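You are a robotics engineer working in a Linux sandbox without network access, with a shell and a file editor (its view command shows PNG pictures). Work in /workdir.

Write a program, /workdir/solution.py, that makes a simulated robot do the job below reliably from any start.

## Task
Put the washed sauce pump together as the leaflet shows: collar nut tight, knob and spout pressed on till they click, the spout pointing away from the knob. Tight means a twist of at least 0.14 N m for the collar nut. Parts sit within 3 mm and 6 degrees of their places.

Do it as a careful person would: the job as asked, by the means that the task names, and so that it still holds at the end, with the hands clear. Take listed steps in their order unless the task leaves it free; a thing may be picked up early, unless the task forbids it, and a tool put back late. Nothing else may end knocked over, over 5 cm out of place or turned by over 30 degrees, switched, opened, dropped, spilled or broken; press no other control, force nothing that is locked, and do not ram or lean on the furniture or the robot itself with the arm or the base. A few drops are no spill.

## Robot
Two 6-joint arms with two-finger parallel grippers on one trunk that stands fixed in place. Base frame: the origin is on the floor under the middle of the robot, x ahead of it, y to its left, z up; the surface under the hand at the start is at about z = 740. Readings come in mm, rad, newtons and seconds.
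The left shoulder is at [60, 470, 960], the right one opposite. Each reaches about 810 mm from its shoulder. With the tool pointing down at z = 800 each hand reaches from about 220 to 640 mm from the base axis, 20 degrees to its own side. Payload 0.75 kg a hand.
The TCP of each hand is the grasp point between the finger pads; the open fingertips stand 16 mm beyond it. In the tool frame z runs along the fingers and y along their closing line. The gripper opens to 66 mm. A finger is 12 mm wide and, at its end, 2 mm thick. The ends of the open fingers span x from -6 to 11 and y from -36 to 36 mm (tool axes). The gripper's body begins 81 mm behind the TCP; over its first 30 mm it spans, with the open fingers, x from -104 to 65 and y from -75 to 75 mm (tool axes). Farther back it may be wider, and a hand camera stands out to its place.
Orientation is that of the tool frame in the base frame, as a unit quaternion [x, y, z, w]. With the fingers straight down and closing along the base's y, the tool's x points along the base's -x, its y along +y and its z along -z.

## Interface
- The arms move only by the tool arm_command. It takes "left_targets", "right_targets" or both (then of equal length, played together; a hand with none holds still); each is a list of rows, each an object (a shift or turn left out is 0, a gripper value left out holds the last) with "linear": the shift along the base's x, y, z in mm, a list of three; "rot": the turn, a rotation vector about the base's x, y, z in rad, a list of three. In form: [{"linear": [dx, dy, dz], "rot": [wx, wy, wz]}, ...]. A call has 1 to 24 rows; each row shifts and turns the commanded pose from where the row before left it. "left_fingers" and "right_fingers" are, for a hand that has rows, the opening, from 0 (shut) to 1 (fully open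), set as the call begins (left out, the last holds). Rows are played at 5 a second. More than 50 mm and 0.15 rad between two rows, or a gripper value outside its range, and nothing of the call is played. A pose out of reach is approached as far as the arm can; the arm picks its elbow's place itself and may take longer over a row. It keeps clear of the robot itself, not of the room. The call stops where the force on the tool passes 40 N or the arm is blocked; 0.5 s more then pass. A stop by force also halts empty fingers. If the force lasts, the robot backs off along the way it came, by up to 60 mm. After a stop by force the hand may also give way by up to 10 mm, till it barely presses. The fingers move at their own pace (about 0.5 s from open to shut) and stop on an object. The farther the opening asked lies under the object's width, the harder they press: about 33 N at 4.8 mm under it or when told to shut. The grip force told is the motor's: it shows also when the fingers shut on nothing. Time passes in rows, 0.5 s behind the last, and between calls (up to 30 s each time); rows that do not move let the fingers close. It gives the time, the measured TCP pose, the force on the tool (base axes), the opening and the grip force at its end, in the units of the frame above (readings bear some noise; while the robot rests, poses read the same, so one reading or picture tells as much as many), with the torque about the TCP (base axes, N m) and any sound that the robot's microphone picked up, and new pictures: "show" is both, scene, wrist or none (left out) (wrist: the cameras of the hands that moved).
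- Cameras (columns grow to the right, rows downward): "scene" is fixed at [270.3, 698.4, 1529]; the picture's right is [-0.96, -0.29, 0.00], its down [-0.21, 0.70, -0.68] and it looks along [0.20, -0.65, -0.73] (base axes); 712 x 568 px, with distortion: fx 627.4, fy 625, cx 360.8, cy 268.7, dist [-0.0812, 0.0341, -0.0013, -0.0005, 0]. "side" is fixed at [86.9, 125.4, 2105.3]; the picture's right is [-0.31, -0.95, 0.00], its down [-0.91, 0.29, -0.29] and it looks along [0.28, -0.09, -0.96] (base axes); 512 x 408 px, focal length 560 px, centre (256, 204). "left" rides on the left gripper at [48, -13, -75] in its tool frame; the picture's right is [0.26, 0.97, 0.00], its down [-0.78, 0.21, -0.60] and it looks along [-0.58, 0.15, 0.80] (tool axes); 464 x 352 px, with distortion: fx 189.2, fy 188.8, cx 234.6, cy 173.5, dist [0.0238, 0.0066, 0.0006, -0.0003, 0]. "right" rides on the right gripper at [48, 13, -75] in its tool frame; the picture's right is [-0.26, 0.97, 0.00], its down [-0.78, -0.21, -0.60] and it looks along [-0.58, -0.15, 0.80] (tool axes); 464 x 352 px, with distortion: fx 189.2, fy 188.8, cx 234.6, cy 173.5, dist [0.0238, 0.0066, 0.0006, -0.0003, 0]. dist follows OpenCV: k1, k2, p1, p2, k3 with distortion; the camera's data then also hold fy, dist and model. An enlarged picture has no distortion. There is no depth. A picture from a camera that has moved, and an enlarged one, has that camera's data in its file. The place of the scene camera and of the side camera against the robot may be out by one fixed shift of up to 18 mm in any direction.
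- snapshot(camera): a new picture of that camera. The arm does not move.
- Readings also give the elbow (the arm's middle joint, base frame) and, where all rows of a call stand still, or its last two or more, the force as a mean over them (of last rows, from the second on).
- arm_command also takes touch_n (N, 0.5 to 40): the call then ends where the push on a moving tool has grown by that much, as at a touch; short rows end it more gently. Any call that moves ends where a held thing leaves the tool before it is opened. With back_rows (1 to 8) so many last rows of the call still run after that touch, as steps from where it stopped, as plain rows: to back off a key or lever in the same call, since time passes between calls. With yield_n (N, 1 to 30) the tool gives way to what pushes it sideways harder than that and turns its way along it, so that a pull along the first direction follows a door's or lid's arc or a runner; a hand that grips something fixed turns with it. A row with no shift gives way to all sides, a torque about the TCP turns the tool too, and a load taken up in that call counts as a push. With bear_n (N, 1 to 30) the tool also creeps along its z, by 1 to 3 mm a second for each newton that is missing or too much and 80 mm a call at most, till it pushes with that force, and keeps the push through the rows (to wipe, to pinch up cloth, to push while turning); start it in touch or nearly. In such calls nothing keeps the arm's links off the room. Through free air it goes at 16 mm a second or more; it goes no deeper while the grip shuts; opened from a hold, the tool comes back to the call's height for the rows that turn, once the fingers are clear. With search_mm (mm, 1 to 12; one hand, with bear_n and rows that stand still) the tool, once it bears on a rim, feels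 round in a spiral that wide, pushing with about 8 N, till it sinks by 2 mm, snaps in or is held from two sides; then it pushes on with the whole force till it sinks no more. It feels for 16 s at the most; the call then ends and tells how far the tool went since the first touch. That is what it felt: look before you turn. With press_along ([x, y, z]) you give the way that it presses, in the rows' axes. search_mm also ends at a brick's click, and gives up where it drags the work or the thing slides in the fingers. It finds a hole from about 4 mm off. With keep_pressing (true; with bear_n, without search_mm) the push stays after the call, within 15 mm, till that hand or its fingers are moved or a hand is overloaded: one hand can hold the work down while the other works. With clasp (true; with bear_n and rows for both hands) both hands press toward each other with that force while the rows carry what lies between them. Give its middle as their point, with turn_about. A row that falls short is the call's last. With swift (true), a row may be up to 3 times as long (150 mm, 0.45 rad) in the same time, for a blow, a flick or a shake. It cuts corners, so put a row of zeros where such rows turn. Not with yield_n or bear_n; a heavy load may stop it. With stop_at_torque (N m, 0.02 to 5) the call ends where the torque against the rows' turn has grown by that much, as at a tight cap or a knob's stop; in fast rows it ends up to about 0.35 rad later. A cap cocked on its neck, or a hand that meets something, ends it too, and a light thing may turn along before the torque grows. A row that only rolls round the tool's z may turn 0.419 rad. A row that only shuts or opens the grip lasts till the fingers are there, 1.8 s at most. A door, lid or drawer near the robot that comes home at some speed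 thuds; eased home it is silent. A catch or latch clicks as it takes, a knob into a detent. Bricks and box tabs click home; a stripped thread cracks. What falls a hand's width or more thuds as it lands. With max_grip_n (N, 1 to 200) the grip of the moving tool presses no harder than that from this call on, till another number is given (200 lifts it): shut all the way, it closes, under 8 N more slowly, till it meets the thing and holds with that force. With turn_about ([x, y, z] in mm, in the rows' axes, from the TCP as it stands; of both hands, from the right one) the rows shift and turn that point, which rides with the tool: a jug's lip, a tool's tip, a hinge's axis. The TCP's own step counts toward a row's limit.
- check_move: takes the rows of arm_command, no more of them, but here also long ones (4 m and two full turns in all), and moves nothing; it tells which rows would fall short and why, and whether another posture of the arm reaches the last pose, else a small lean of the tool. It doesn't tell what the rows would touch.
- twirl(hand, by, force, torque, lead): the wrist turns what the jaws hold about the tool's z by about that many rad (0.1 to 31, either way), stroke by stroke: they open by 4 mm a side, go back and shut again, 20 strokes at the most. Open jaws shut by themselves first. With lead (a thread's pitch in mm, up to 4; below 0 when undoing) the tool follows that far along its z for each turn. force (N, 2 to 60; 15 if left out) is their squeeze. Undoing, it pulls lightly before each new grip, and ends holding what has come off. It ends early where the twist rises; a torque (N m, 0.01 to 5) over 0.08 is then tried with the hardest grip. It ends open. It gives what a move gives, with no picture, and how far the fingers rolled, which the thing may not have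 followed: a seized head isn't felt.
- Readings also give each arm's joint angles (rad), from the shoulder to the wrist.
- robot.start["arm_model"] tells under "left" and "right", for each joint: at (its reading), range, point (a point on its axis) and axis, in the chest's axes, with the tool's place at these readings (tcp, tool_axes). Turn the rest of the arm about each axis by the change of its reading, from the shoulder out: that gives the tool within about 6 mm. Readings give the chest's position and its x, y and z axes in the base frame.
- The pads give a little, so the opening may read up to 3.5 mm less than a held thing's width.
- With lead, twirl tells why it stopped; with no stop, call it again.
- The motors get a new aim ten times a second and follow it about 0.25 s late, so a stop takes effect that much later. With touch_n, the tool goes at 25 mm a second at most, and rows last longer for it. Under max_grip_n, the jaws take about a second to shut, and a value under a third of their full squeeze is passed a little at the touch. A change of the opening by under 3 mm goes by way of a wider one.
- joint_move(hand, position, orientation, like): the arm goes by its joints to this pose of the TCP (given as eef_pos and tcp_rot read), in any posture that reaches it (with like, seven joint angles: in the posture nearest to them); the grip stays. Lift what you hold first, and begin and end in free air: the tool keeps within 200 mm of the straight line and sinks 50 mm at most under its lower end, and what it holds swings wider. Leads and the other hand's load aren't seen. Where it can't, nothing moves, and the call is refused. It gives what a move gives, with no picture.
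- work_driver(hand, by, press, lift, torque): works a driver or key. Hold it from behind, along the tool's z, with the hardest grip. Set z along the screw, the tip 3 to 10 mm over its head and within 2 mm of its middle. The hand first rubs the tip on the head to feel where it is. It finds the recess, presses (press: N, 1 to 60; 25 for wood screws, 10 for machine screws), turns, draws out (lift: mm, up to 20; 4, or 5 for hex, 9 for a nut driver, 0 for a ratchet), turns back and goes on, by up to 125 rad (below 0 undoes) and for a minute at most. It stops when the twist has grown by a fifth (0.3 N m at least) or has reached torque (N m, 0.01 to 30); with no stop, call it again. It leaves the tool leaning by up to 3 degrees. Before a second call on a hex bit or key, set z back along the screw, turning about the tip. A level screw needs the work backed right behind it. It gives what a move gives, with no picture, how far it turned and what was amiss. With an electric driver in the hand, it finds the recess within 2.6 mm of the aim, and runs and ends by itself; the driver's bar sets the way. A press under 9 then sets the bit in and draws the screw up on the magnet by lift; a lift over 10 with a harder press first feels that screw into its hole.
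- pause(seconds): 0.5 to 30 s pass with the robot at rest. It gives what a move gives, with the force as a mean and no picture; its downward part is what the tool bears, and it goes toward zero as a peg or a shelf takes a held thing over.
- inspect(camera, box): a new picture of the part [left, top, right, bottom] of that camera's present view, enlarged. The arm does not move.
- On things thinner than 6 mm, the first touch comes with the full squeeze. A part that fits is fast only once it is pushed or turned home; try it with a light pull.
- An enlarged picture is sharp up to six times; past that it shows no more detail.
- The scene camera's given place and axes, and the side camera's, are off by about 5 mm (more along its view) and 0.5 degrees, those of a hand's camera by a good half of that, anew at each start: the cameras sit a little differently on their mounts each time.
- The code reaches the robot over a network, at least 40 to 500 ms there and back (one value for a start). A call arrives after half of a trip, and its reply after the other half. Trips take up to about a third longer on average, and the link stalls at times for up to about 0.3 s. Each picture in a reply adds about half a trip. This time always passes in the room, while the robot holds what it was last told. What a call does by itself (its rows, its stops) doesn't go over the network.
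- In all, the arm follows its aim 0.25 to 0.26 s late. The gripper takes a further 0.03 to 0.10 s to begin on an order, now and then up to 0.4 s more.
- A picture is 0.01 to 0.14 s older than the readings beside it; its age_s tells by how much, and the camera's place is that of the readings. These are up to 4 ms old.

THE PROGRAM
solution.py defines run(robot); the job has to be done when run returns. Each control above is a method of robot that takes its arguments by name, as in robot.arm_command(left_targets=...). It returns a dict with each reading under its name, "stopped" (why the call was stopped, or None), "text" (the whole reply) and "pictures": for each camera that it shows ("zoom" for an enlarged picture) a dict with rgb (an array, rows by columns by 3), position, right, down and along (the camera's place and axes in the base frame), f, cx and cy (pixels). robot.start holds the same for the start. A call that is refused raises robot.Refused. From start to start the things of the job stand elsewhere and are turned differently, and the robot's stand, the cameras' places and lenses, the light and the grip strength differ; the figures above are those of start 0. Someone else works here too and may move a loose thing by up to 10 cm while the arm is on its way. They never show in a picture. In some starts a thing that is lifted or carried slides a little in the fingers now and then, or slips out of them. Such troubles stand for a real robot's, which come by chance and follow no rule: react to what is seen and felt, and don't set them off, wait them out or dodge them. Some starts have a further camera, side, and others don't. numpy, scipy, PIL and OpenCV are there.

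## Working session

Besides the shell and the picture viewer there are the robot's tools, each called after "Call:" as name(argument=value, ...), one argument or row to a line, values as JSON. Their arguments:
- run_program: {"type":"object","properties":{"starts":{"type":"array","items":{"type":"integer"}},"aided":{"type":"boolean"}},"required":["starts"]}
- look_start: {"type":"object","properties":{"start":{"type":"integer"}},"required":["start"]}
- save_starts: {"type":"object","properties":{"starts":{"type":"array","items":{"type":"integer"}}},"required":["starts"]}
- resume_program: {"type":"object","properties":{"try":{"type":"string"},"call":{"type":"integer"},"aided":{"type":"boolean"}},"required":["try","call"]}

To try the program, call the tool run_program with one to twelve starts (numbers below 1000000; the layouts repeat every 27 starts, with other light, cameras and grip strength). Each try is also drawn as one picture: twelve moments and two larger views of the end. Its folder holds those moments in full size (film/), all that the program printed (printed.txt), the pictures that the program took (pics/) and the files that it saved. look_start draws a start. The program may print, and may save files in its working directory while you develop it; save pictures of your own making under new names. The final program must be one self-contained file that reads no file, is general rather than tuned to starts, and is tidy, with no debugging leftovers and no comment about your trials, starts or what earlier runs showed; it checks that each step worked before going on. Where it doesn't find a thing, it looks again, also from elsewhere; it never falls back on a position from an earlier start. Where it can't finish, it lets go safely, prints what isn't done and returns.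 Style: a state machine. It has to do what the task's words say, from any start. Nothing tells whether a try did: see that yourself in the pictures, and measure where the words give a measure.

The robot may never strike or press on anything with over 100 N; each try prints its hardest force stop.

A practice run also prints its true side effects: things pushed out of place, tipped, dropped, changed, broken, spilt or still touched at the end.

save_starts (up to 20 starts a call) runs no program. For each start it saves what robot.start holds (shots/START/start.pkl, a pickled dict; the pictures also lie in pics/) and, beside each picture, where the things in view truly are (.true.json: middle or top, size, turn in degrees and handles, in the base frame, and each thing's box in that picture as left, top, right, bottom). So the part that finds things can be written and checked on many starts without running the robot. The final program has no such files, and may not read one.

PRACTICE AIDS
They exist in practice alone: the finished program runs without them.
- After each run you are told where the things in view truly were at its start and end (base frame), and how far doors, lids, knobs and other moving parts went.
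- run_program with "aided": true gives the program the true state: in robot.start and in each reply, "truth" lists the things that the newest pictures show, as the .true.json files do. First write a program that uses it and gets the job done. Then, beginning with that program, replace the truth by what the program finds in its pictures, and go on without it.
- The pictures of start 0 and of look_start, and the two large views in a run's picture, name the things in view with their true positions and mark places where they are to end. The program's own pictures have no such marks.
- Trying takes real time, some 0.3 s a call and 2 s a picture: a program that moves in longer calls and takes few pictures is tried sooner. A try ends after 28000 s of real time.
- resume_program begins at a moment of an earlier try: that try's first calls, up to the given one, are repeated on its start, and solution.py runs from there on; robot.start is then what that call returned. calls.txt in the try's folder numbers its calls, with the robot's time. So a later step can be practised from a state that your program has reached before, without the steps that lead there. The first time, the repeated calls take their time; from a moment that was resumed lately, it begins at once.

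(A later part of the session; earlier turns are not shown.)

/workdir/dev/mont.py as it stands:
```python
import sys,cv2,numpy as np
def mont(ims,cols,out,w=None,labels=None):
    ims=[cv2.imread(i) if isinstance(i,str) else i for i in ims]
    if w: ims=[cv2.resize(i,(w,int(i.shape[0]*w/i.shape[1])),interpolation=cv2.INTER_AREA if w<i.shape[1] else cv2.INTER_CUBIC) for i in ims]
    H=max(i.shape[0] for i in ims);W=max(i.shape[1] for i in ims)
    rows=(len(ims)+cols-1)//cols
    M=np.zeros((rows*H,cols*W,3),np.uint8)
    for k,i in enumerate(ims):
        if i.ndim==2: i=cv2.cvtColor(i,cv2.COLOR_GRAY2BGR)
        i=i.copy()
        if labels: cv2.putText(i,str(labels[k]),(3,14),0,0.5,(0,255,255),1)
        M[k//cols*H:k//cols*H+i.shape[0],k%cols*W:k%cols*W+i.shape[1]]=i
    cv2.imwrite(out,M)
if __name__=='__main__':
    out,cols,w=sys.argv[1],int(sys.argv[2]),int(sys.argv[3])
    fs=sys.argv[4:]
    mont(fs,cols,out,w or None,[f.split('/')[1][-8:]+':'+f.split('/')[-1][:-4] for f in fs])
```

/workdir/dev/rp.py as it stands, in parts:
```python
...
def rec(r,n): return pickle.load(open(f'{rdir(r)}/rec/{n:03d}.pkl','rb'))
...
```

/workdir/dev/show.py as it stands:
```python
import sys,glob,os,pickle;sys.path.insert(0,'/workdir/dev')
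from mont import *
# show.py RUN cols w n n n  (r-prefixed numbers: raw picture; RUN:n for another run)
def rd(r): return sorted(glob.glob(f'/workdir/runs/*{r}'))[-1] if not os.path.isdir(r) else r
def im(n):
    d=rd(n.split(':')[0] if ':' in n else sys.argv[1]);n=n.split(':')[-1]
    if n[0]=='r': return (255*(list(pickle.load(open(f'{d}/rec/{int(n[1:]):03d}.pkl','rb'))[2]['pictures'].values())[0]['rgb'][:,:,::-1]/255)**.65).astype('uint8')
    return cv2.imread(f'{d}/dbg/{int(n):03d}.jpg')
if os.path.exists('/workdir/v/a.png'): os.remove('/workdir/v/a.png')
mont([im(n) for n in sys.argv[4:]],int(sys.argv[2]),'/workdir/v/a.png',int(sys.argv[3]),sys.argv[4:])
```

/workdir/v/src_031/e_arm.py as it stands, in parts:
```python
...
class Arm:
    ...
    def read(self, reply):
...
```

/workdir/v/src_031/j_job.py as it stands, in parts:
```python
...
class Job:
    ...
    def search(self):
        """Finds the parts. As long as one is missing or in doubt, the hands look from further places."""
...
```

View /workdir/runs/031_start93/film.png

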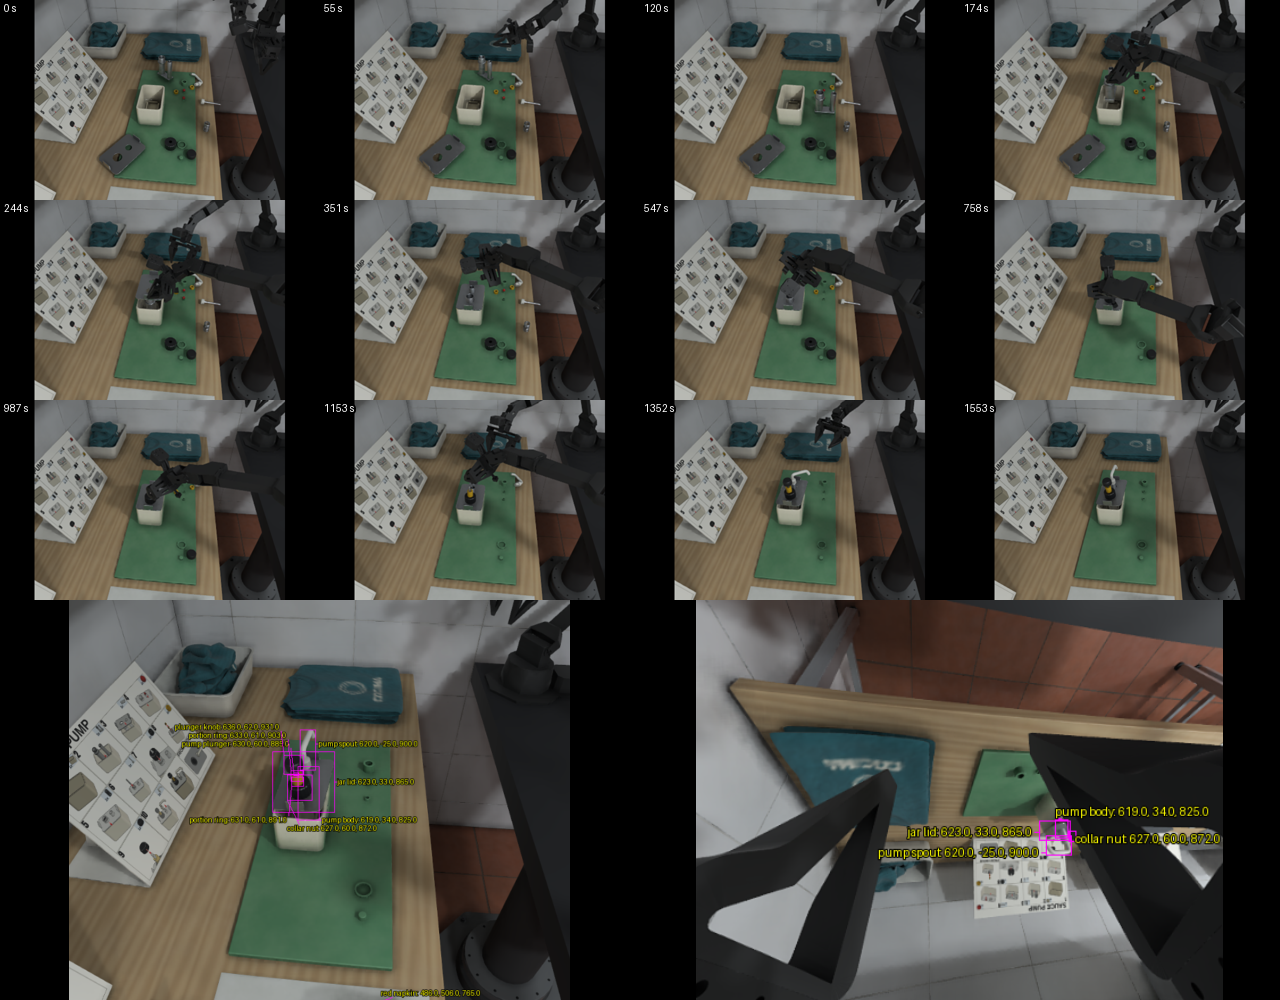

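```bash
cd /workdir && W=190 dev/lg 031_start93 600 675 | head -120
```

```text
600 orient 0.75 [1.1 -1.1 1.2][-0.3 0.3 -0.] at [534. -85. 964.] pitch 37
600 track jar 0.74 [-0.7 -0.9 -1.5][-0.8 0.3 -0.6]
601 track eye 0.80 [-1.2 1. -1.1][0.1 -0.3 -0.2]
603 gauge 91 89 92 81 [-1.7 3.2 0.1] [-1.1 -0.1 -0.8] miss [-3.2 4.3 -20.5][-0.1 1.4 0.4]
603 PUT knob left t=1154
604 settle 1 [0.8 -0.4 2.4]
606 gauge 90 87 88 83 [-1.1 -0.5 0.1] [0.3 -0.4 0.3] miss [2.1 0.1 2.3][0. -0.5 -1.1]
608 settle 2 [-0. 0.9 0.7]
610 gauge 90 89 85 81 [0. 0.2 -0.6] [0.2 0.2 -0.4] miss [0.1 0.7 1.3][-0.4 -0.5 -0.2]
611 stir [0.8 -0.3 1.1] F [-10.2 7.6 -0.8]
612 lower 1.25 F [0.8 -0.2 3.7]
613 ! heard: snap
613 push -4.00 [615. 96.5 934.1] [2.4 -1.3 7.8]
616 grip 52.60 0.20 [0. 0.4 -1.3] F [0.1 0.2 1.6]
617 CHECK knob left t=1181
618 track jar 0.93 [0.3 1. 0.7][-0.3 0.2 0.1]
619 track eye 0.74 [-2.6 3.2 -5.1][1. 0.2 -0.8]
619 track knob 0.84 [-0.1 -0. -0.4][-0.9 -1.2 -0.5]
619 TRUE [624, 51, 799.0] -90.00 | body [-1 2] z760 t0 y-90 | lid [0 1] z840 t0 y-91 | ball [-1 26] z777 t126 y-67 | ball [-1 -29] z831 t25 y72 | spring [-1 26] z786 t0 y59 | plunger [-1 26]
619 NEXT_STEP knob left t=1181
619 MAKE_ROOM spout left t=1181
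619 PLAN spout left t=1181
619 pick 21.09 right 12
619 true [435 -191 759] t107 y-47 mine [430. -174. 759.]
619 APPROACH spout left t=1181
624 orient 0.75 [0.3 -0.3 -4.9][0.8 -0.6 -0.2] at [422. -220. 808.] pitch -30
625 close spout 0.79 31 [-0. 0.8 0.7][-0.4 -0.3 0.1]
625 pick 19.97 right 12
625 TAKE spout right t=1205
626 settle 1 [-0.6 -0.4 -0.8]
627 track spout 0.80 [-0.2 -0.5 0.2][-0.1 0.1 -0.2]
629 settle 2 [-0.8 0.6 -1.]
630 grip 10.40 32.60 [1.2 0.9 -0.1] F [-6.2 -3.5 3.2]
632 track spout 0.69 [-0.6 -0.2 0.3][0.9 -0.5 0.2]
632 CARRY spout right t=1215
632 RELAY [620. 40. 873.]
635 orient 0.81 [1.8 0. 1.6][0.3 0.1 0.5] at [589. 13. 960.] pitch 115
635 track spout 0.77 [-0.5 0.8 -0.1][0.7 0.3 0.2]
637 orient 0.78 [2. 2.1 0.9][-0.1 0.3 -0.5] at [444. 110. 912.] pitch 37
637 track jar 0.82 [-0.5 1.2 -0.7][-0.2 0.1 -1.1]
638 track eye 0.89 [1.2 -1.8 1.4][-0.1 0.2 0.2]
640 gauge 74 82 83 86 [-0.2 2.7 -0.9] [-0.9 0.5 -0.7] miss [-0.9 -1.1 -20.8][-0.4 -1.3 0.3]
640 PUT spout right t=1231
642 settle 2 [0.9 0. 1.]
644 gauge 66 78 86 84 [0.7 -1.2 0.1] [-0.3 -0.2 0.3] miss [0.1 1.8 1.][0.6 0.1 0.4]
646 settle 2 [-0.7 -0.3 -0.3]
648 gauge 68 77 84 82 [-0.3 0.5 0.3] [-0.1 -0.1 -0.] miss [-0.4 -0.7 -0.5][0. 0.1 0.]
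649 stir [1.6 0.2 2.3] F [-10.8 -9.1 4.2]
650 lower 2.70 F [-11.2 -6.3 3.4]
651 grip 27.40 0.10 [-0.2 0. -0.6] F [-4.3 -2.7 1.5]
652 PLAN spout right t=1269
652 pick 11.40 left 12
652 true [597 7 889] t0 y-151 mine [591. 23. 889.]
652 APPROACH spout right t=1269
657 orient 0.88 [1.3 -2.1 0.5][0.2 -0.2 0.3] at [574. 63. 967.] pitch -1
657 track jar 0.90 [-1.7 0.5 -0.9][0.2 1.2 0.5]
657 pick 11.40 left 12
657 TAKE spout left t=1284
658 settle 1 [0.9 1.8 -0.1]
659 track jar 0.86 [-1.2 1.2 -1.6][0.2 0.3 -0.2]
660 settle 1 [0.5 -0.1 0.6]
661 ! heard: snap
661 grip 10.40 33.70 [-0.5 -1.6 -0.] F [-5.5 4.1 0.8]
663 track spout 0.84 [1.8 -10.3 -1.6][-6.9 -1.3 -3.]
663 CARRY spout left t=1295
663 RELAY [620. 40. 870.]
664 ! stopped in row 3 (left hand): the force on the tool passed its limit at 40 N (the readings are from after the stop); the commanded pose is now the measured one
664 TROUBLE the left arm was stopped in row 3 (left hand): the force on the tool passed its limit at 40 N (the readings are from after the stop); the commanded pose is now the measured one
664 true [591 8 897] t5 y-155 mine [586. 25. 896.]
664 RECOVER spout left t=1297
665 CARRY spout left t=1299
665 RELAY [620. 40. 870.]
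666 ! stopped in row 4 (left hand): the force on the tool passed its limit at 40 N (the readings are from after the stop); the commanded pose is now the measured one
666 TROUBLE the left arm was stopped in row 4 (left hand): the force on the tool passed its limit at 40 N (the readings are from after the stop); the commanded pose is now the measured one
666 true [590 6 912] t11 y-158 mine [585. 26. 910.]
666 RECOVER spout left t=1301
667 CARRY spout left t=1302
667 RELAY [620. 40. 870.]
668 ! stopped in row 3 (left hand): the force on the tool passed its limit at 40 N (the readings are from after the stop); the commanded pose is now the measured one
668 TROUBLE the left arm was stopped in row 3 (left hand): the force on the tool passed its limit at 40 N (the readings are from after the stop); the commanded pose is now the measured one
668 true [590 6 919] t12 y-158 mine [585. 26. 917.]
668 RECOVER spout left t=1304
669 CARRY spout left t=1306
669 RELAY [620. 40. 870.]
670 ! stopped in row 4 (left hand): the force on the tool passed its limit at 40 N (the readings are from after the stop); the commanded pose is now the measured one
670 TROUBLE the left arm was stopped in row 4 (left hand): the force on the tool passed its limit at 40 N (the readings are from after the stop); the commanded pose is now the measured one
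670 true [594 8 933] t13 y-159 mine [590. 29. 932.]
670 RECOVER spout left t=1308
671 ! heard: pop
671 grip 27.40 0.00 [-0.3 -0.7 0.1] F [-6.4 5.7 -2.6]
672 SURVEY spout left t=1312
```

```bash
cd /workdir && cat > /tmp/t2.py <<'EOF'
import glob,re,os
for d in sorted(glob.glob('/workdir/runs/0[12-3]*')):
    if not os.path.exists(d+'/log.txt'): continue
    L=[re.sub(' +',' ',l.strip()) for l in open(d+'/log.txt')]
    sp=False;per=False;pit=None
    for l in L:
        if 'real=' in l: sp=' spout ' in l
        if not sp: continue
        m=re.search(r'RELAY \[(.*)\]',l)
        if m: per=float(m.group(1).split()[2])>850; n=0
        if 'pitch' in l: pit=l.split('pitch')[1]
        if ' true ' in l: tr=l
        if per and ' grip ' in l:
            n+=1
            if n==2: print(os.path.basename(d),pit,l[:70],'|',tr[:40]);per=False
EOF
python3 /tmp/t2.py; cat > /tmp/t3.py <<'EOF'
exec(open('/workdir/dev/ov.py').read())
for n in range(658,673):
    nm,k,rp=rec('031_start93',n)
    if nm!='arm_command': continue
    print(n,rp['t'],np.round(rp['left_eef_pos'],1),rp['left_wrist_force'],rp['left_ft_torque'],rp['left_gripper_width'],rp.get('heard'))
EOF
python3 /tmp/t3.py; grep -h -B1 -A1 "heard: snap" runs/03*/log.txt | grep -E "push|lower" | sed 's/  */ /g' | cut -c1-70 | head -70
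```

```text
019_start2  50 562 grip 22.80 33.30 [0.4 0.7 0.5] F [ -8.2 -11.4 1.2] | 553 true [494 20 889] t0 y-180 mine [503
019_start5  53 502 grip 35.50 0.20 [0.1 1.3 0.8] F [-1. -1.1 1.4] | 497 true [492 -28 889] t0 y179 mine [491
022_start27  53 757 grip 22.30 31.80 [0.6 0.7 0.2] F [-6. -7.5 2.1] | 747 true [482 -7 889] t0 y-178 mine [474
022_start28  54 529 grip 22.40 26.20 [0.9 0.2 0.1] F [-2.9 -4.1 1.8] | 520 true [493 20 889] t0 y180 mine [495.
022_start30  52 606 grip 22.50 23.80 [ 1.1 -0.2 0.3] F [-7.4 -6.7 1.9] | 596 true [ 542 -129 889] t0 y179 mine [ 
022_start34  30 622 grip 22.60 32.60 [ 0.5 0.2 -0. ] F [-3.6 -5.1 1.3] | 611 true [410 -79 889] t0 y176 mine [400
022_start41  36 726 grip 22.60 33.30 [0.9 1.4 0.8] F [-8.5 -7.4 0.7] | 717 true [487 -56 889] t0 y-150 mine [49
022_start45  51 684 grip 22.60 24.20 [ 0.4 0.4 -0. ] F [-7. -7. 0.7] | 675 true [542 -78 889] t0 y178 mine [546
022_start46  53 683 grip 22.30 32.50 [0.3 0.1 0.5] F [-7.7 -6.8 1.5] | 673 true [ 523 -127 889] t0 y-177 mine [
023_start31  31 621 grip 22.40 33.20 [ 0.1 0.3 -0.5] F [-7.5 -7.3 0.1] | 613 true [496 -88 889] t0 y-148 mine [49
023_start35  52 760 grip 22.60 33.80 [1. 0.2 0.8] F [-6.7 -7.1 1.8] | 750 true [544 -77 889] t0 y177 mine [549
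023_start36  51 614 grip 22.40 32.70 [-0.4 1.3 -0.1] F [-6.3 -3.6 2.6] | 605 true [601 -46 889] t0 y-32 mine [593
023_start37  53 745 grip 22.80 20.10 [0.2 0.4 0.2] F [-4.7 -7.4 1.6] | 736 true [479 8 889] t0 y-166 mine [487.
023_start38  29 610 grip 22.10 32.40 [1.4 1.1 0.5] F [-3.1 -1.2 1.6] | 600 true [ 493 -130 889] t0 y179 mine [ 
023_start39  75 715 grip 25.00 0.00 [ 0.1 -0.1 -0.4] F [-5.6 6.5 3. ] | 709 true [595 6 889] t0 y-152 mine [593.
023_start40  30 596 grip 22.40 29.80 [0.2 0.6 0.5] F [-7. -6.1 1.1] | 586 true [ 494 -130 889] t0 y178 mine [ 
025_start44  37 652 grip 22.40 33.00 [0.4 2.4 0.9] F [-3.4 -2.1 1.2] | 642 true [487 -87 889] t0 y-164 mine [47
025_start59  53 793 grip 22.60 25.60 [ 1.2 -0.2 0.2] F [-4.8 -5.2 0.2] | 784 true [493 -30 889] t0 y179 mine [499
025_start70  52 520 grip 22.50 26.90 [-0.1 0.7 0.2] F [-6.5 -6. 1. ] | 512 true [552 5 889] t0 y-30 mine [554. 
026_start29  28 675 grip 22.80 23.70 [ 0. 0.1 -0.1] F [-4.8 -7.7 1.5] | 668 true [407 100 764] t103 y24 mine [41
026_start29  53 709 grip 22.30 24.00 [0.6 0.5 0.3] F [-1.2 -1. 1.3] | 700 true [494 22 889] t0 y179 mine [504.
026_start42  -34 653 grip 22.60 26.80 [0.1 1.5 0.6] F [-1.1 -3.7 3.6] | 645 true [253 -59 750] t94 y-133 mine [2
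026_start55  52 682 grip 22.70 20.00 [ 0.1 0.6 -0.2] F [-6.5 -7.4 1.1] | 672 true [492 21 889] t0 y180 mine [506.
026_start57  52 630 grip 22.40 32.90 [ 0.3 0.1 -0.4] F [-5.6 -5.3 2.2] | 619 true [ 542 -132 889] t0 y-176 mine [
028_start47  60 700 grip 22.40 33.30 [ 0.9 -0.3 0.1] F [-6.9 -9. 1.2] | 690 true [543 -28 889] t0 y178 mine [536
028_start48  30 644 grip 35.30 0.10 [ 0. 0.2 -1. ] F [-5.4 -5.2 -1.5] | 637 true [ 494 -127 889] t0 y178 mine [ 
028_start52  52 595 grip 22.40 32.80 [0.5 0.6 0.5] F [-6.4 -9.8 0.9] | 585 true [493 -30 889] t0 y-180 mine [49
028_start64  53 644 grip 22.70 25.80 [ 1.2 0.4 -0. ] F [ -7.8 -12.1 0. ] | 635 true [494 -13 889] t0 y-178 mine [49
028_start95  38 640 grip 22.50 31.80 [1.2 0.1 0.5] F [-4.2 -3.7 0.7] | 631 true [493 -72 889] t0 y-148 mine [49
029_start13  38 645 grip 22.70 25.90 [0.5 0.8 0.1] F [-5.9 -5.1 0.6] | 634 true [ 492 -130 889] t0 y179 mine [ 
029_start50  30 571 grip 22.50 32.40 [1. 0.1 0.1] F [-6.1 -5.2 0.7] | 562 true [497 -96 889] t0 y-152 mine [ 5
029_start51  -1 669 grip 22.60 21.90 [-0.4 -0.1 -2.6] F [3.3 0.5 4.7] | 658 true [ 496 -254 889] t0 y151 mine [ 
029_start53  32 645 grip 10.50 26.30 [ 0.4 -0.4 0. ] F [ -8.5 -12.1 0.1] | 634 true [545 38 889] t0 y150 mine [555.
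029_start53  57 694 grip 10.80 25.70 [ 0.6 0.8 -0.1] F [-3.7 -3.4 0.9] | 682 true [546 5 889] t0 y-149 mine [556.
029_start53  51 730 grip 22.60 25.90 [1.3 0.9 0.1] F [-5.2 4.8 2. ] | 721 true [574 -11 889] t0 y-89 mine [586
029_start54  52 713 grip 22.40 28.90 [0.9 0.4 0.1] F [-7. -9.8 1.3] | 704 true [489 -12 889] t0 y-178 mine [50
029_start56  52 595 grip 22.40 32.80 [0.6 1.4 0.4] F [-3.5 -5. 2.1] | 586 true [493 20 889] t0 y-180 mine [501
029_start58  37 652 grip 22.50 22.00 [0.7 0.8 0.1] F [-9.3 -7. 1.4] | 643 true [496 -73 889] t0 y-149 mine [48
029_start61  29 585 grip 22.60 33.00 [2. 0.8 0.4] F [-0.7 -0.1 2.2] | 574 true [392 -74 889] t0 y177 mine [406
030_start62  52 668 grip 22.40 32.90 [0.9 1.1 0.5] F [-3.3 -3. 2.3] | 658 true [543 -79 889] t0 y178 mine [547
030_start63  52 625 grip 22.20 33.20 [0.3 0.2 0.3] F [-6.9 -4.2 2.9] | 615 true [605 -41 889] t0 y-20 mine [593
030_start65  30 598 grip 36.30 0.00 [ 0.4 0.1 -0.1] F [-6.8 -6.8 -0.8] | 591 true [ 493 -131 889] t0 y179 mine [ 
030_start82  61 612 grip 22.40 33.10 [ 0.8 -0.6 -1.2] F [-6.7 -9. 2.1] | 603 true [492 22 889] t0 y-180 mine [501
030_start86  51 593 grip 22.60 28.00 [ 1. -0.8 -0.4] F [-7.1 -8.5 1.4] | 583 true [493 -29 889] t0 y179 mine [475
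031_start67  29 595 grip 35.60 0.10 [1. 0.6 0.2] F [-4.5 -5.4 0.4] | 588 true [ 494 -127 889] t0 y177 mine [ 
031_start69  29 712 grip 22.60 33.40 [ 1.1 -0.6 -0.1] F [-6.4 -5.1 1.1] | 702 true [ 489 -179 889] t0 y177 mine [ 
031_start71  37 674 grip 22.20 32.40 [ 0.3 0.3 -0.3] F [-4.5 -6.2 0.4] | 663 true [396 21 890] t9 y-180 mine [409
031_start72  52 636 grip 22.70 27.20 [ 0.3 0.1 -0.3] F [-7.1 -7.6 0.9] | 627 true [543 -78 889] t0 y178 mine [553
031_start73  52 725 grip 22.40 28.90 [ 1.4 -0.2 0. ] F [-8.2 -7.8 0.8] | 715 true [540 -86 889] t0 y176 mine [547
031_start84  51 614 grip 22.60 25.30 [0.2 0.6 0.1] F [-7.8 -6.6 0.6] | 603 true [ 544 -130 889] t0 y179 mine [ 
031_start93  -1 661 grip 10.40 33.70 [-0.5 -1.6 -0. ] F [-5.5 4.1 0.8] | 652 true [597 7 889] t0 y-151 mine [591.
031_start93  87 708 grip 10.40 33.80 [ 0.6 -0.1 -0.5] F [-8.3 5.8 3.4] | 696 true [593 -6 903] t7 y-158 mine [586
031_start93  62 740 grip 22.30 33.20 [ 0.7 0.1 -0.4] F [-10. 10.8 1.9] | 729 true [618 -25 901] t7 y-98 mine [615
658 1289.0 [589.6  38.8 936.5] [-6.3, 4.4, 2.7] [0.04, 0.04, -0.04] 27.4 None
660 1291.6 [597.9  24.5 923. ] [-9.0, 7.0, 1.1] [-0.02, 0.02, -0.1] 27.4 None
661 1293.0 [598.   23.5 922.8] [-5.5, 4.1, 0.8] [-0.09, -0.04, -0.05] 10.4 snap
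662 1294.7 [595.8  25.5 935. ] [7.7, -4.9, -13.9] [-0.13, -0.07, 0.08] 10.4 None
664 1297.0 [592.7  25.8 933.6] [-5.6, 3.2, -0.8] [-0.04, -0.08, 0.15] 10.4 None
665 1298.8 [595.   24.4 950.3] [9.7, -5.0, -15.2] [-0.11, 0.13, 0.07] 10.4 None
666 1300.6 [593.1  24.9 948.3] [0.9, -1.2, 0.0] [0.16, 0.03, 0.14] 10.4 None
667 1301.9 [595.   23.6 959.5] [6.7, -3.1, -13.9] [-0.14, 0.05, 0.07] 10.4 None
668 1304.5 [593.8  24.5 956.1] [0.6, -0.9, -3.4] [-0.04, 0.04, 0.13] 10.4 None
669 1305.8 [597.9  24.1 971.1] [1.9, -1.0, -13.1] [0.01, 0.06, 0.1] 10.4 None
670 1308.4 [597.9  26.9 970.3] [0.1, 0.5, -4.1] [0.05, 0.02, 0.16] 10.4 None
671 1309.8 [597.9  26.4 970.6] [-6.4, 5.7, -2.6] [0.03, -0.11, 0.03] 27.4 pop
672 1311.5 [ 583.3   51.8 1044.2] [5.1, -3.3, -1.8] [-0.05, -0.11, 0.0] 27.4 None
622 lower 0.79 F [-9.4 7.9 0.8]
623 push -4.00 [578.1 -11.4 929.8] [-9.5 7.4 4.8]
683 lower 1.77 F [-5.4 -2.5 2.6]
684 push -4.00 [579. -78.2 889.2] [-0.6 -2.3 4.4]
574 push -4.00 [566.7 19.4 935.2] [ 2.6 -2. 2.4]
575 push -8.00 [565.3 18.6 930.7] [ 6.2 -4.5 12.7]
646 lower 1.38 F [0. 1.4 2.8]
647 push -4.00 [558.1 -39.5 888. ] [3.9 4.7 7.2]
552 push -4.00 [530.2 -66.1 933. ] [ 5.7 -6.5 -0.1]
553 push -8.00 [530.1 -66.6 930.1] [ 0. 0.1 10.9]
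624 lower 1.87 F [ 0.3 -0.1 2.5]
625 push -4.00 [ 535.4 -125.8 892.3] [2.6 1.9 4.1]
566 lower 0.36 F [ 1.5 -0.5 2.4]
567 push -4.00 [531.9 74.8 936.4] [ 3.5 -2.6 9.4]
639 lower 3.46 F [-1. -0.1 3.6]
640 push -4.00 [533.5 8.2 886.6] [-3.9 -1.7 5.3]
541 lower 1.45 F [-0.7 -0.4 3.8]
542 push -4.00 [507.7 29.3 931. ] [ 2.8 -3.5 7.7]
612 lower 0.68 F [3.1 0.8 3.3]
613 push -4.00 [506.7 -34.7 889.4] [0.6 0.9 6.9]
582 lower 0.59 F [ 0.7 -0.1 4.4]
583 push -4.00 [476.6 20.5 932. ] [ 2.7 -2. 8.7]
622 lower 1.70 F [0.9 0.3 2.5]
623 push -4.00 [472.9 -35.2 892.3] [1.5 0.6 6.2]
552 lower 0.66 F [-3.5 -3.6 2.4]
553 push -4.00 [523.6 -68.2 935.4] [1.3 1.7 6.8]
618 lower 1.15 F [1.1 0.9 3.7]
619 push -4.00 [ 526. -123.6 891.7] [4.2 2.4 6.9]
663 push -8.00 [ 514.8 -123.4 932.7] [ 2.5 -1.8 3.8]
664 push -12.00 [ 515.1 -124.4 931.5] [ 5. -4.7 9.4]
728 lower 0.79 F [0.1 0.2 3.2]
729 push -4.00 [ 519.4 -190.9 891. ] [-1.2 -1.3 6.6]
612 lower 1.12 F [-5.1 6. -1. ]
613 push -4.00 [440.3 84.2 937.1] [-2.8 3.2 2.9]
691 lower 4.30 F [-1.4 -2.2 4.8]
692 push -4.00 [439.6 27.2 888.4] [6. 6.3 5.3]
591 lower 1.50 F [3.5 1.6 3.5]
592 push -4.00 [583.7 -21. 935.5] [4.7 2.9 8.6]
654 lower -0.19 F [-8.1 -3.7 1.7]
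655 lower 0.27 F [-0.8 -0.9 3.7]
656 push -4.00 [574.9 -33. 933.3] [-4.9 4.2 7.3]
744 lower -0.57 F [7. 2. 7.8]
563 lower 2.36 F [ 0.4 -1.7 2.5]
564 push -4.00 [570.6 -72.8 933.8] [-1.2 2. 5.9]
635 lower 1.57 F [ 1.3 -0.5 3.1]
636 push -4.00 [ 578.8 -143.2 892.6] [-4.9 -3. 5.9]
612 lower 1.25 F [ 0.8 -0.2 3.7]
613 push -4.00 [615. 96.5 934.1] [ 2.4 -1.3 7.8]
761 lower 2.42 F [-1.2 -1.2 4.4]
762 push -4.00 [611.9 24.8 896.8] [-7.9 9. 6.5]
539 lower 1.25 F [ 2.4 -1.3 2.7]
540 push -4.00 [529.5 69.2 933.2] [ 1.5 -1.7 8. ]
580 lower 2.75 F [0.7 0.8 2.5]
581 push -4.00 [524.9 15.3 892.6] [-3.8 -8.8 4.9]
```

```bash
cd /workdir && W=170 dev/lg 031_start69 20 110 | head -90
```

```text
 21 orient 0.88 [0.2 -0.4 -1.6][-0.2 -0.1 -0.1] at [405. -366. 987.] pitch -15
 25 review 3 82/1.3 70/1.3 72/1.6 69/1.9 85/2.4 77/0.9 61/2.3 83/2.0 82/2.0 91/3.0 87/1.8
 25 MAKE_ROOM pump body right t=52
 25 PLAN pump body right t=52
 25 pick 13.03 right 32
 25 true [691 -225 759] t89 y114 mine [684. -231. 757.]
 25 APPROACH pump body right t=52
 27 orient 0.79 [0.6 -5. -0.4][0.2 -0.3 0.7] at [683. -266. 824.] pitch 31
 28 close pump body 0.54 35 [0.1 -0.8 -1.1][0.8 0.5 1.]
 28 pick 13.40 right 32
 28 TAKE pump body right t=71
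 29 settle 1 [0.3 -1.4 -0.3]
 30 track pump body 0.79 [-0. -0.7 -0.1][-0.7 -0.6 -0.2]
 31 settle 1 [0. -0.4 0.3]
 32 grip 31.70 33.20 [0.8 0.7 0.1] F [2.1 1.1 1.]
 34 track pump body 0.22 [-2.4 -4.3 6.6][4.7 3. 2.8]
 34 track pump body 0.27 [-0.7 -0.1 1.][0.3 1.7 -0.3]
 34 track pump body 0.27 [4.7 2.9 -1.][0.2 0.4 -0.8]
 34 track pump body 0.45 [-0.8 1.2 9.][19.1 8.8 -4.6]
 34 track pump body 0.50 [-0.9 -0.8 0.8][-0.4 0.2 0.4]
 34 CARRY pump body right t=80
 34 RELAY [500. -336. 752.]
 36 orient 0.00 [0. 0. 0.][0. 0. 0.] at [513. -382. 826.] pitch 32
 36 track pump body 0.48 [-0. 1.2 0.6][2. 2. -1.7]
 36 track pump body 0.47 [-0.3 -13.3 -21.3][-15.8 -13. 9.3]
 36 track pump body 0.51 [-0.9 1.1 0.4][0.5 0. 0.2]
 36 track pump body 0.53 [-16.1 -9.1 5.6][7.6 -8.3 13.2]
 36 track pump body 0.52 [-1.3 -3.5 -0.5][0.4 -0.8 2.]
 36 CARRY pump body right t=90
 36 RELAY [500. -336. 752.]
 38 orient 0.88 [3.8 -1. 1.][-1. -0.7 -0.6] at [523. -356. 812.] pitch 34
 38 track pump body 0.49 [-0.6 -0.6 -0.][3.2 -2.8 1.9]
 38 track pump body 0.53 [-0.2 -0.4 0.1][0.4 -0.1 0.4]
 38 track pump body 0.53 [2.2 -1. -1.3][1. -1.7 1.5]
 38 track pump body 0.52 [-0.4 -0.3 0.2][0.4 0. 0.4]
 38 track pump body 0.57 [0.9 -0.2 0.2][-3.6 0.8 1.2]
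 38 PUT pump body right t=95
 40 settle 2 [-0.1 2.7 -1.6]
 41 lower 11.68 F [-13.2 -10. 31.2]
 41 TROUBLE the pump body doesn't go in
 41 true [515 -330 782] t95 y94 mine [502. -338. 784.]
 41 RECOVER pump body right t=102
 42 CARRY pump body right t=103
 42 RELAY [500. -336. 752.]
 45 orient 0.43 [0.3 1.9 0.6][0.2 1.3 0.1] at [502. -300. 802.] pitch 32
 45 track pump body 0.38 [-0.7 0.5 -0.5][1.4 2.9 0.8]
 45 track pump body 0.47 [-1.2 5. -2.3][3.3 5.3 4.]
 45 track pump body 0.47 [1.1 1.9 -0.7][0. 0.6 1.2]
 45 track pump body 0.37 [-5. 0.1 -2.7][0.8 5.8 -4.1]
 45 track pump body 0.44 [-2.5 -1.9 0.2][1.3 -1.9 -2.4]
 45 CARRY pump body right t=115
 45 RELAY [500. -336. 752.]
 47 orient 0.87 [-2.2 -3.9 0.5][-1.2 0.9 -1.] at [520. -328. 798.] pitch 18
 47 track pump body 0.42 [-0.5 -1.2 1.][-1.9 -0.1 -0.2]
 47 track pump body 0.47 [-0.3 -0. -0.1][0.1 -0.1 -0.3]
 47 track pump body 0.60 [-7.8 -0. 0.5][3.3 1.2 -4.]
 47 track pump body 0.56 [-9.4 1.6 -1.1][3.2 0.7 -7.6]
 47 track pump body 0.64 [-0.4 0. 0.1][1.1 -0.2 1.6]
 47 PUT pump body right t=124
 49 settle 2 [2.9 -1.3 1.]
 50 lower 7.22 F [-11.5 -2. 17.4]
 50 TROUBLE the pump body doesn't go in
 50 true [508 -321 776] t93 y-174 mine [502. -335. 779.]
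 50 RECOVER pump body right t=131
 51 CARRY pump body right t=132
 51 RELAY [500. -336. 752.]
 54 orient 0.00 [0. 0. 0.][0. 0. 0.] at [506. -368. 796.] pitch 16
 54 track pump body 0.42 [0.2 -0.2 -0.1][0.4 -0.4 0.7]
 54 track pump body 0.49 [1.1 -1.1 -0.8][1.8 -3.3 1.4]
 54 track pump body 0.58 [-0.4 1.5 0.4][-1.1 0.4 -1.]
 54 track pump body 0.54 [-2.3 -1.6 2.4][2.1 -1.5 2.1]
 54 track pump body 0.57 [0.4 5. -0.6][-4.5 3. -2.8]
 54 PUT pump body right t=145
 56 settle 2 [-0.9 0.2 -0.8]
 57 lower 9.38 F [-13. -6.2 22.]
 57 TROUBLE the pump body doesn't go in
 57 true [506 -333 777] t91 y98 mine [501. -337. 782.]
 57 RECOVER pump body right t=150
 58 CARRY pump body right t=151
 58 RELAY [500. -336. 752.]
 61 orient 0.92 [2. 1.2 -0.8][-0.1 0.8 0.1] at [532. -326. 793.] pitch 13
 61 track pump body 0.60 [0.3 1.3 -1.3][1.4 1. 0.1]
 61 track pump body 0.58 [0.9 0.1 -0.1][0.2 0.5 0.5]
 61 track pump body 0.62 [-0.9 0.2 -0.2][0. -0.8 -1.]
 61 track pump body 0.49 [4.7 -0.4 0.3][0.8 4. 2.8]
 61 track pump body 0.55 [2.2 1.2 -1.1][0.6 0.4 1.6]
 61 PUT pump body right t=162
 63 settle 2 [-0.4 -1.4 -1.4]
 64 lower 8.76 F [-10.9 -2.5 17.]
 64 TROUBLE the pump body doesn't go in
```

```bash
cd /workdir && W=170 dev/lg 031_start73 270 345 | head -70
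```

```text
273 orient 0.79 [-0.3 0.9 -1.3][0. 1.3 0.4] at [655. 60. 851.] pitch 67
274 close plunger 0.87 30 [-0.2 0.8 -0.][-0.4 0.9 -3.8]
274 pick 538.77 left 10
274 PLAN plunger left t=572
274 TROUBLE neither hand can get at the plunger
274 true [681 26 787] t0 y16 mine None
274 pick 464.21 left 10
274 true [681 26 787] t0 y16 mine None
274 RECOVER plunger left t=572
275 SURVEY plunger left t=581
296 SEARCH plunger t=590
296 find plunger 0.59 [689. 23. 787.]
296 tumbled plunger 0.59 0.79 [689. 23. 787.] 0.06
296 review 2 70/1.6 83/2.0 84/2.0 78/1.8 88/2.0 87/2.0
296 MAKE_ROOM plunger t=590
296 PLAN plunger t=590
296 pick 16.05 left 10
296 true [681 26 787] t0 y16 mine [689. 23. 787.]
296 APPROACH plunger t=590
299 orient 0.90 [-0.4 -0.6 -1.6][0.1 -0.1 -0.1] at [650. 58. 844.] pitch 75
300 close plunger 0.86 23 [0.3 0.1 -1.4][0.3 0.4 10.1]
300 pick 12.52 left 10
300 APPROACH plunger left t=625
303 orient 0.82 [-0.9 -0.7 -4.9][-0.5 -0.6 0.] at [655. 58. 847.] pitch -60
304 close plunger 0.83 34 [-0.4 -1.9 -0.3][-1.4 -1.1 -1.9]
304 pick 11.40 left 10
304 APPROACH plunger left t=638
307 orient 0.78 [1.5 -1. 0.1][-0.1 0.1 0.7] at [653. 57. 855.] pitch 62
308 close plunger 0.87 30 [1. 0.7 -0.2][0.5 0.6 5.4]
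308 pick 12.33 left 10
308 TAKE plunger left t=648
309 settle 1 [0.8 0.5 -0.8]
310 track plunger 0.88 [0.1 0.5 1.2][0.6 0.6 0.1]
311 settle 1 [0.1 -0.2 -1.]
312 grip 8.60 28.90 [0.2 -1. -0.1] F [-9. 7.3 5.2]
314 track plunger 0.73 [0.3 0.3 -0.1][-0.1 -0.7 -0.1]
314 CARRY plunger left t=659
318 orient 0.96 [-1. -0.9 -2.4][-0.4 0.1 -0.2] at [567. -35. 969.] pitch 74
318 track plunger 0.85 [1.1 -0.1 -0.7][-0. -0.3 -1.7]
321 orient 0.74 [1.8 -0.3 0.4][-0. 0.5 0.2] at [568. -234. 910.] pitch 37
321 track jar 0.79 [-0.4 -0.4 0.6][-0.4 0.4 0.2]
322 track eye 0.91 [0.3 1.2 2.3][-0.4 0.1 -0.1]
324 gauge 77 77 0 88 [-0.3 -1.8 1.9] [-1.6 1.3 3.1] miss [2.7 7.3 -17.7][1.8 -1.1 -1.3]
324 PUT plunger left t=682
325 settle 1 [-0.2 -0.3 1.9]
327 gauge 80 74 0 82 [0.5 2.5 1.] [0.3 0.1 0.3] miss [-0.9 -3.2 0.9][-0.5 -0.2 -0.4]
330 settle 3 [0.7 -0.5 0.8]
332 gauge 75 66 0 84 [0.6 2. -0.9] [0.2 -0.2 -1.3] miss [0.6 -2.7 1.7][-0.4 -0. 1.7]
333 settle 1 [0.1 -0.8 2.2]
335 gauge 79 65 0 86 [-0.5 -1. 0.5] [-0. 0.2 0.2] miss [0.7 -0.1 1.8][-0.3 -0.2 -0.2]
336 stir [1.9 -0.4 0.3] F [7.4 -10.8 -4.6]
337 lower 1.38 F [1.3 -1.6 2.1]
338 grip 25.70 0.10 [-0.8 -0.4 -2.5] F [0.3 -1. 1.5]
339 CHECK plunger left t=710
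340 track jar 0.83 [2. -0.4 1.4][-0.4 0.1 3.1]
341 track eye 0.77 [3.4 -2.1 0.2][-0. 0.3 0.7]
341 track plunger 0.79 [0.6 1. -0.3][-0. -0. 0.]
341 TRUE [571, -57, 799.0] -87.00 | body [0 2] z760 t0 y-88 | lid [0 0] z840 t0 y-88 | ball [-1 26] z776 t71 y-63 | ball [1 -29] z831 t31 y6 | spring [-1 25] z786 t0 y154
341 NEXT_STEP plunger left t=710
341 MAKE_ROOM collar nut left t=710
341 PLAN collar nut left t=710
341 pick 2.62 right 45
341 true [368 -168 761] t20 y-93 mine [375. -170. 760.]
341 APPROACH collar nut left t=710
```

```bash
cd /workdir && W=150 dev/lg 031_start69 64 135 'track|settle' | head -50; python3 dev/show.py 031_start69 3 420 28 30 34 36 38 47
```

```text
 64 lower 8.76 F [-10.9 -2.5 17.]
 64 TROUBLE the pump body doesn't go in
 64 true [509 -328 776] t94 y-173 mine [504. -335. 781.]
 64 RECOVER pump body right t=168
 65 grip 38.20 0.00 [3.2 -0.7 4.] F [1.4 -0.8 1.]
 66 SURVEY pump body right t=172
 73 SEARCH pump body t=180
 73 find lid 0.70 [530. 46. 761.]
 73 find pump body 0.49 [508. -336. 772.]
 73 review 1 69/0.9 62/0.5 68/0.8 74/1.0 81/0.9 74/0.9 60/1.0 85/1.0 77/1.0 86/1.0 79/0.8
 76 orient 0.83 [-0.3 -0.3 -0.2][0.1 0.1 -0.] at [412. 45. 991.] pitch -59
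 85 orient 0.82 [-2.8 1.5 -0.8][-0. -1. -0.] at [401. -366. 986.] pitch -14
 89 find lid 0.84 [529. 49. 767.]
 89 review 3 83/1.4 70/1.1 72/1.5 68/1.9 84/2.3 74/0.9 62/2.4 83/1.9 83/2.0 91/2.9 86/1.8
 89 MAKE_ROOM pump body right t=209
 89 PLAN pump body right t=209
 89 pick 10.64 right 23
 89 true [515 -334 771] t89 y180 mine [509. -340. 770.]
 89 APPROACH pump body right t=209
 91 orient 0.78 [-2.3 -0.2 -0.][-0.1 -0.7 0.3] at [474. -347. 841.] pitch -16
 92 close pump body 0.64 45 [0.4 0.6 -0.2][0.9 -0.9 -0.]
 92 pick 10.77 right 23
 92 TAKE pump body right t=227
 96 grip 22.20 32.70 [0.5 0.9 -0.6] F [-1.8 -1.6 2.6]
 98 CARRY pump body right t=237
 98 RELAY [500. -336. 752.]
100 orient 0.87 [1.9 0.4 -0.6][-0.3 0.1 -0.4] at [498. -367. 814.] pitch -14
100 CARRY pump body right t=243
100 RELAY [500. -336. 752.]
102 orient 0.78 [-1.4 1.5 -0.5][-0.4 -0.6 0.5] at [490. -368. 810.] pitch 12
102 PUT pump body right t=249
105 lower -1.65 F [-3.7 -0.7 4.7]
106 grip 40.20 0.10 [0.2 0.1 -0.6] F [-1.4 0.1 2.6]
107 PLAN pump body right t=257
107 pick 6.86 right 23
107 true [502 -331 771] t89 y-90 mine [500. -336. 772.]
107 APPROACH pump body right t=257
109 orient 0.75 [0.5 3.4 1.4][-0.7 -0.2 -0.6] at [467. -387. 832.] pitch 31
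110 close pump body 0.70 61 [-1.3 -0.1 -3.2][-0.9 3.4 -0.1]
110 pick 6.47 right 23
110 TAKE pump body right t=266
114 grip 22.20 33.10 [0.4 0.6 -0.6] F [-5.8 -1.8 4.2]
116 CARRY pump body right t=275
116 RELAY [500. -336. 752.]
118 orient 0.73 [-3.4 -2.2 -1.7][-0.2 -1.1 0.3] at [475. -369. 847.] pitch -57
118 PUT pump body right t=282
120 lower 1.02 F [-9.4 -0.6 5.1]
121 grip 40.20 0.00 [2.1 0.6 -0.7] F [-5.3 1.3 2.6]
122 PLAN pump body right t=289
122 pick 0.41 right 23
```

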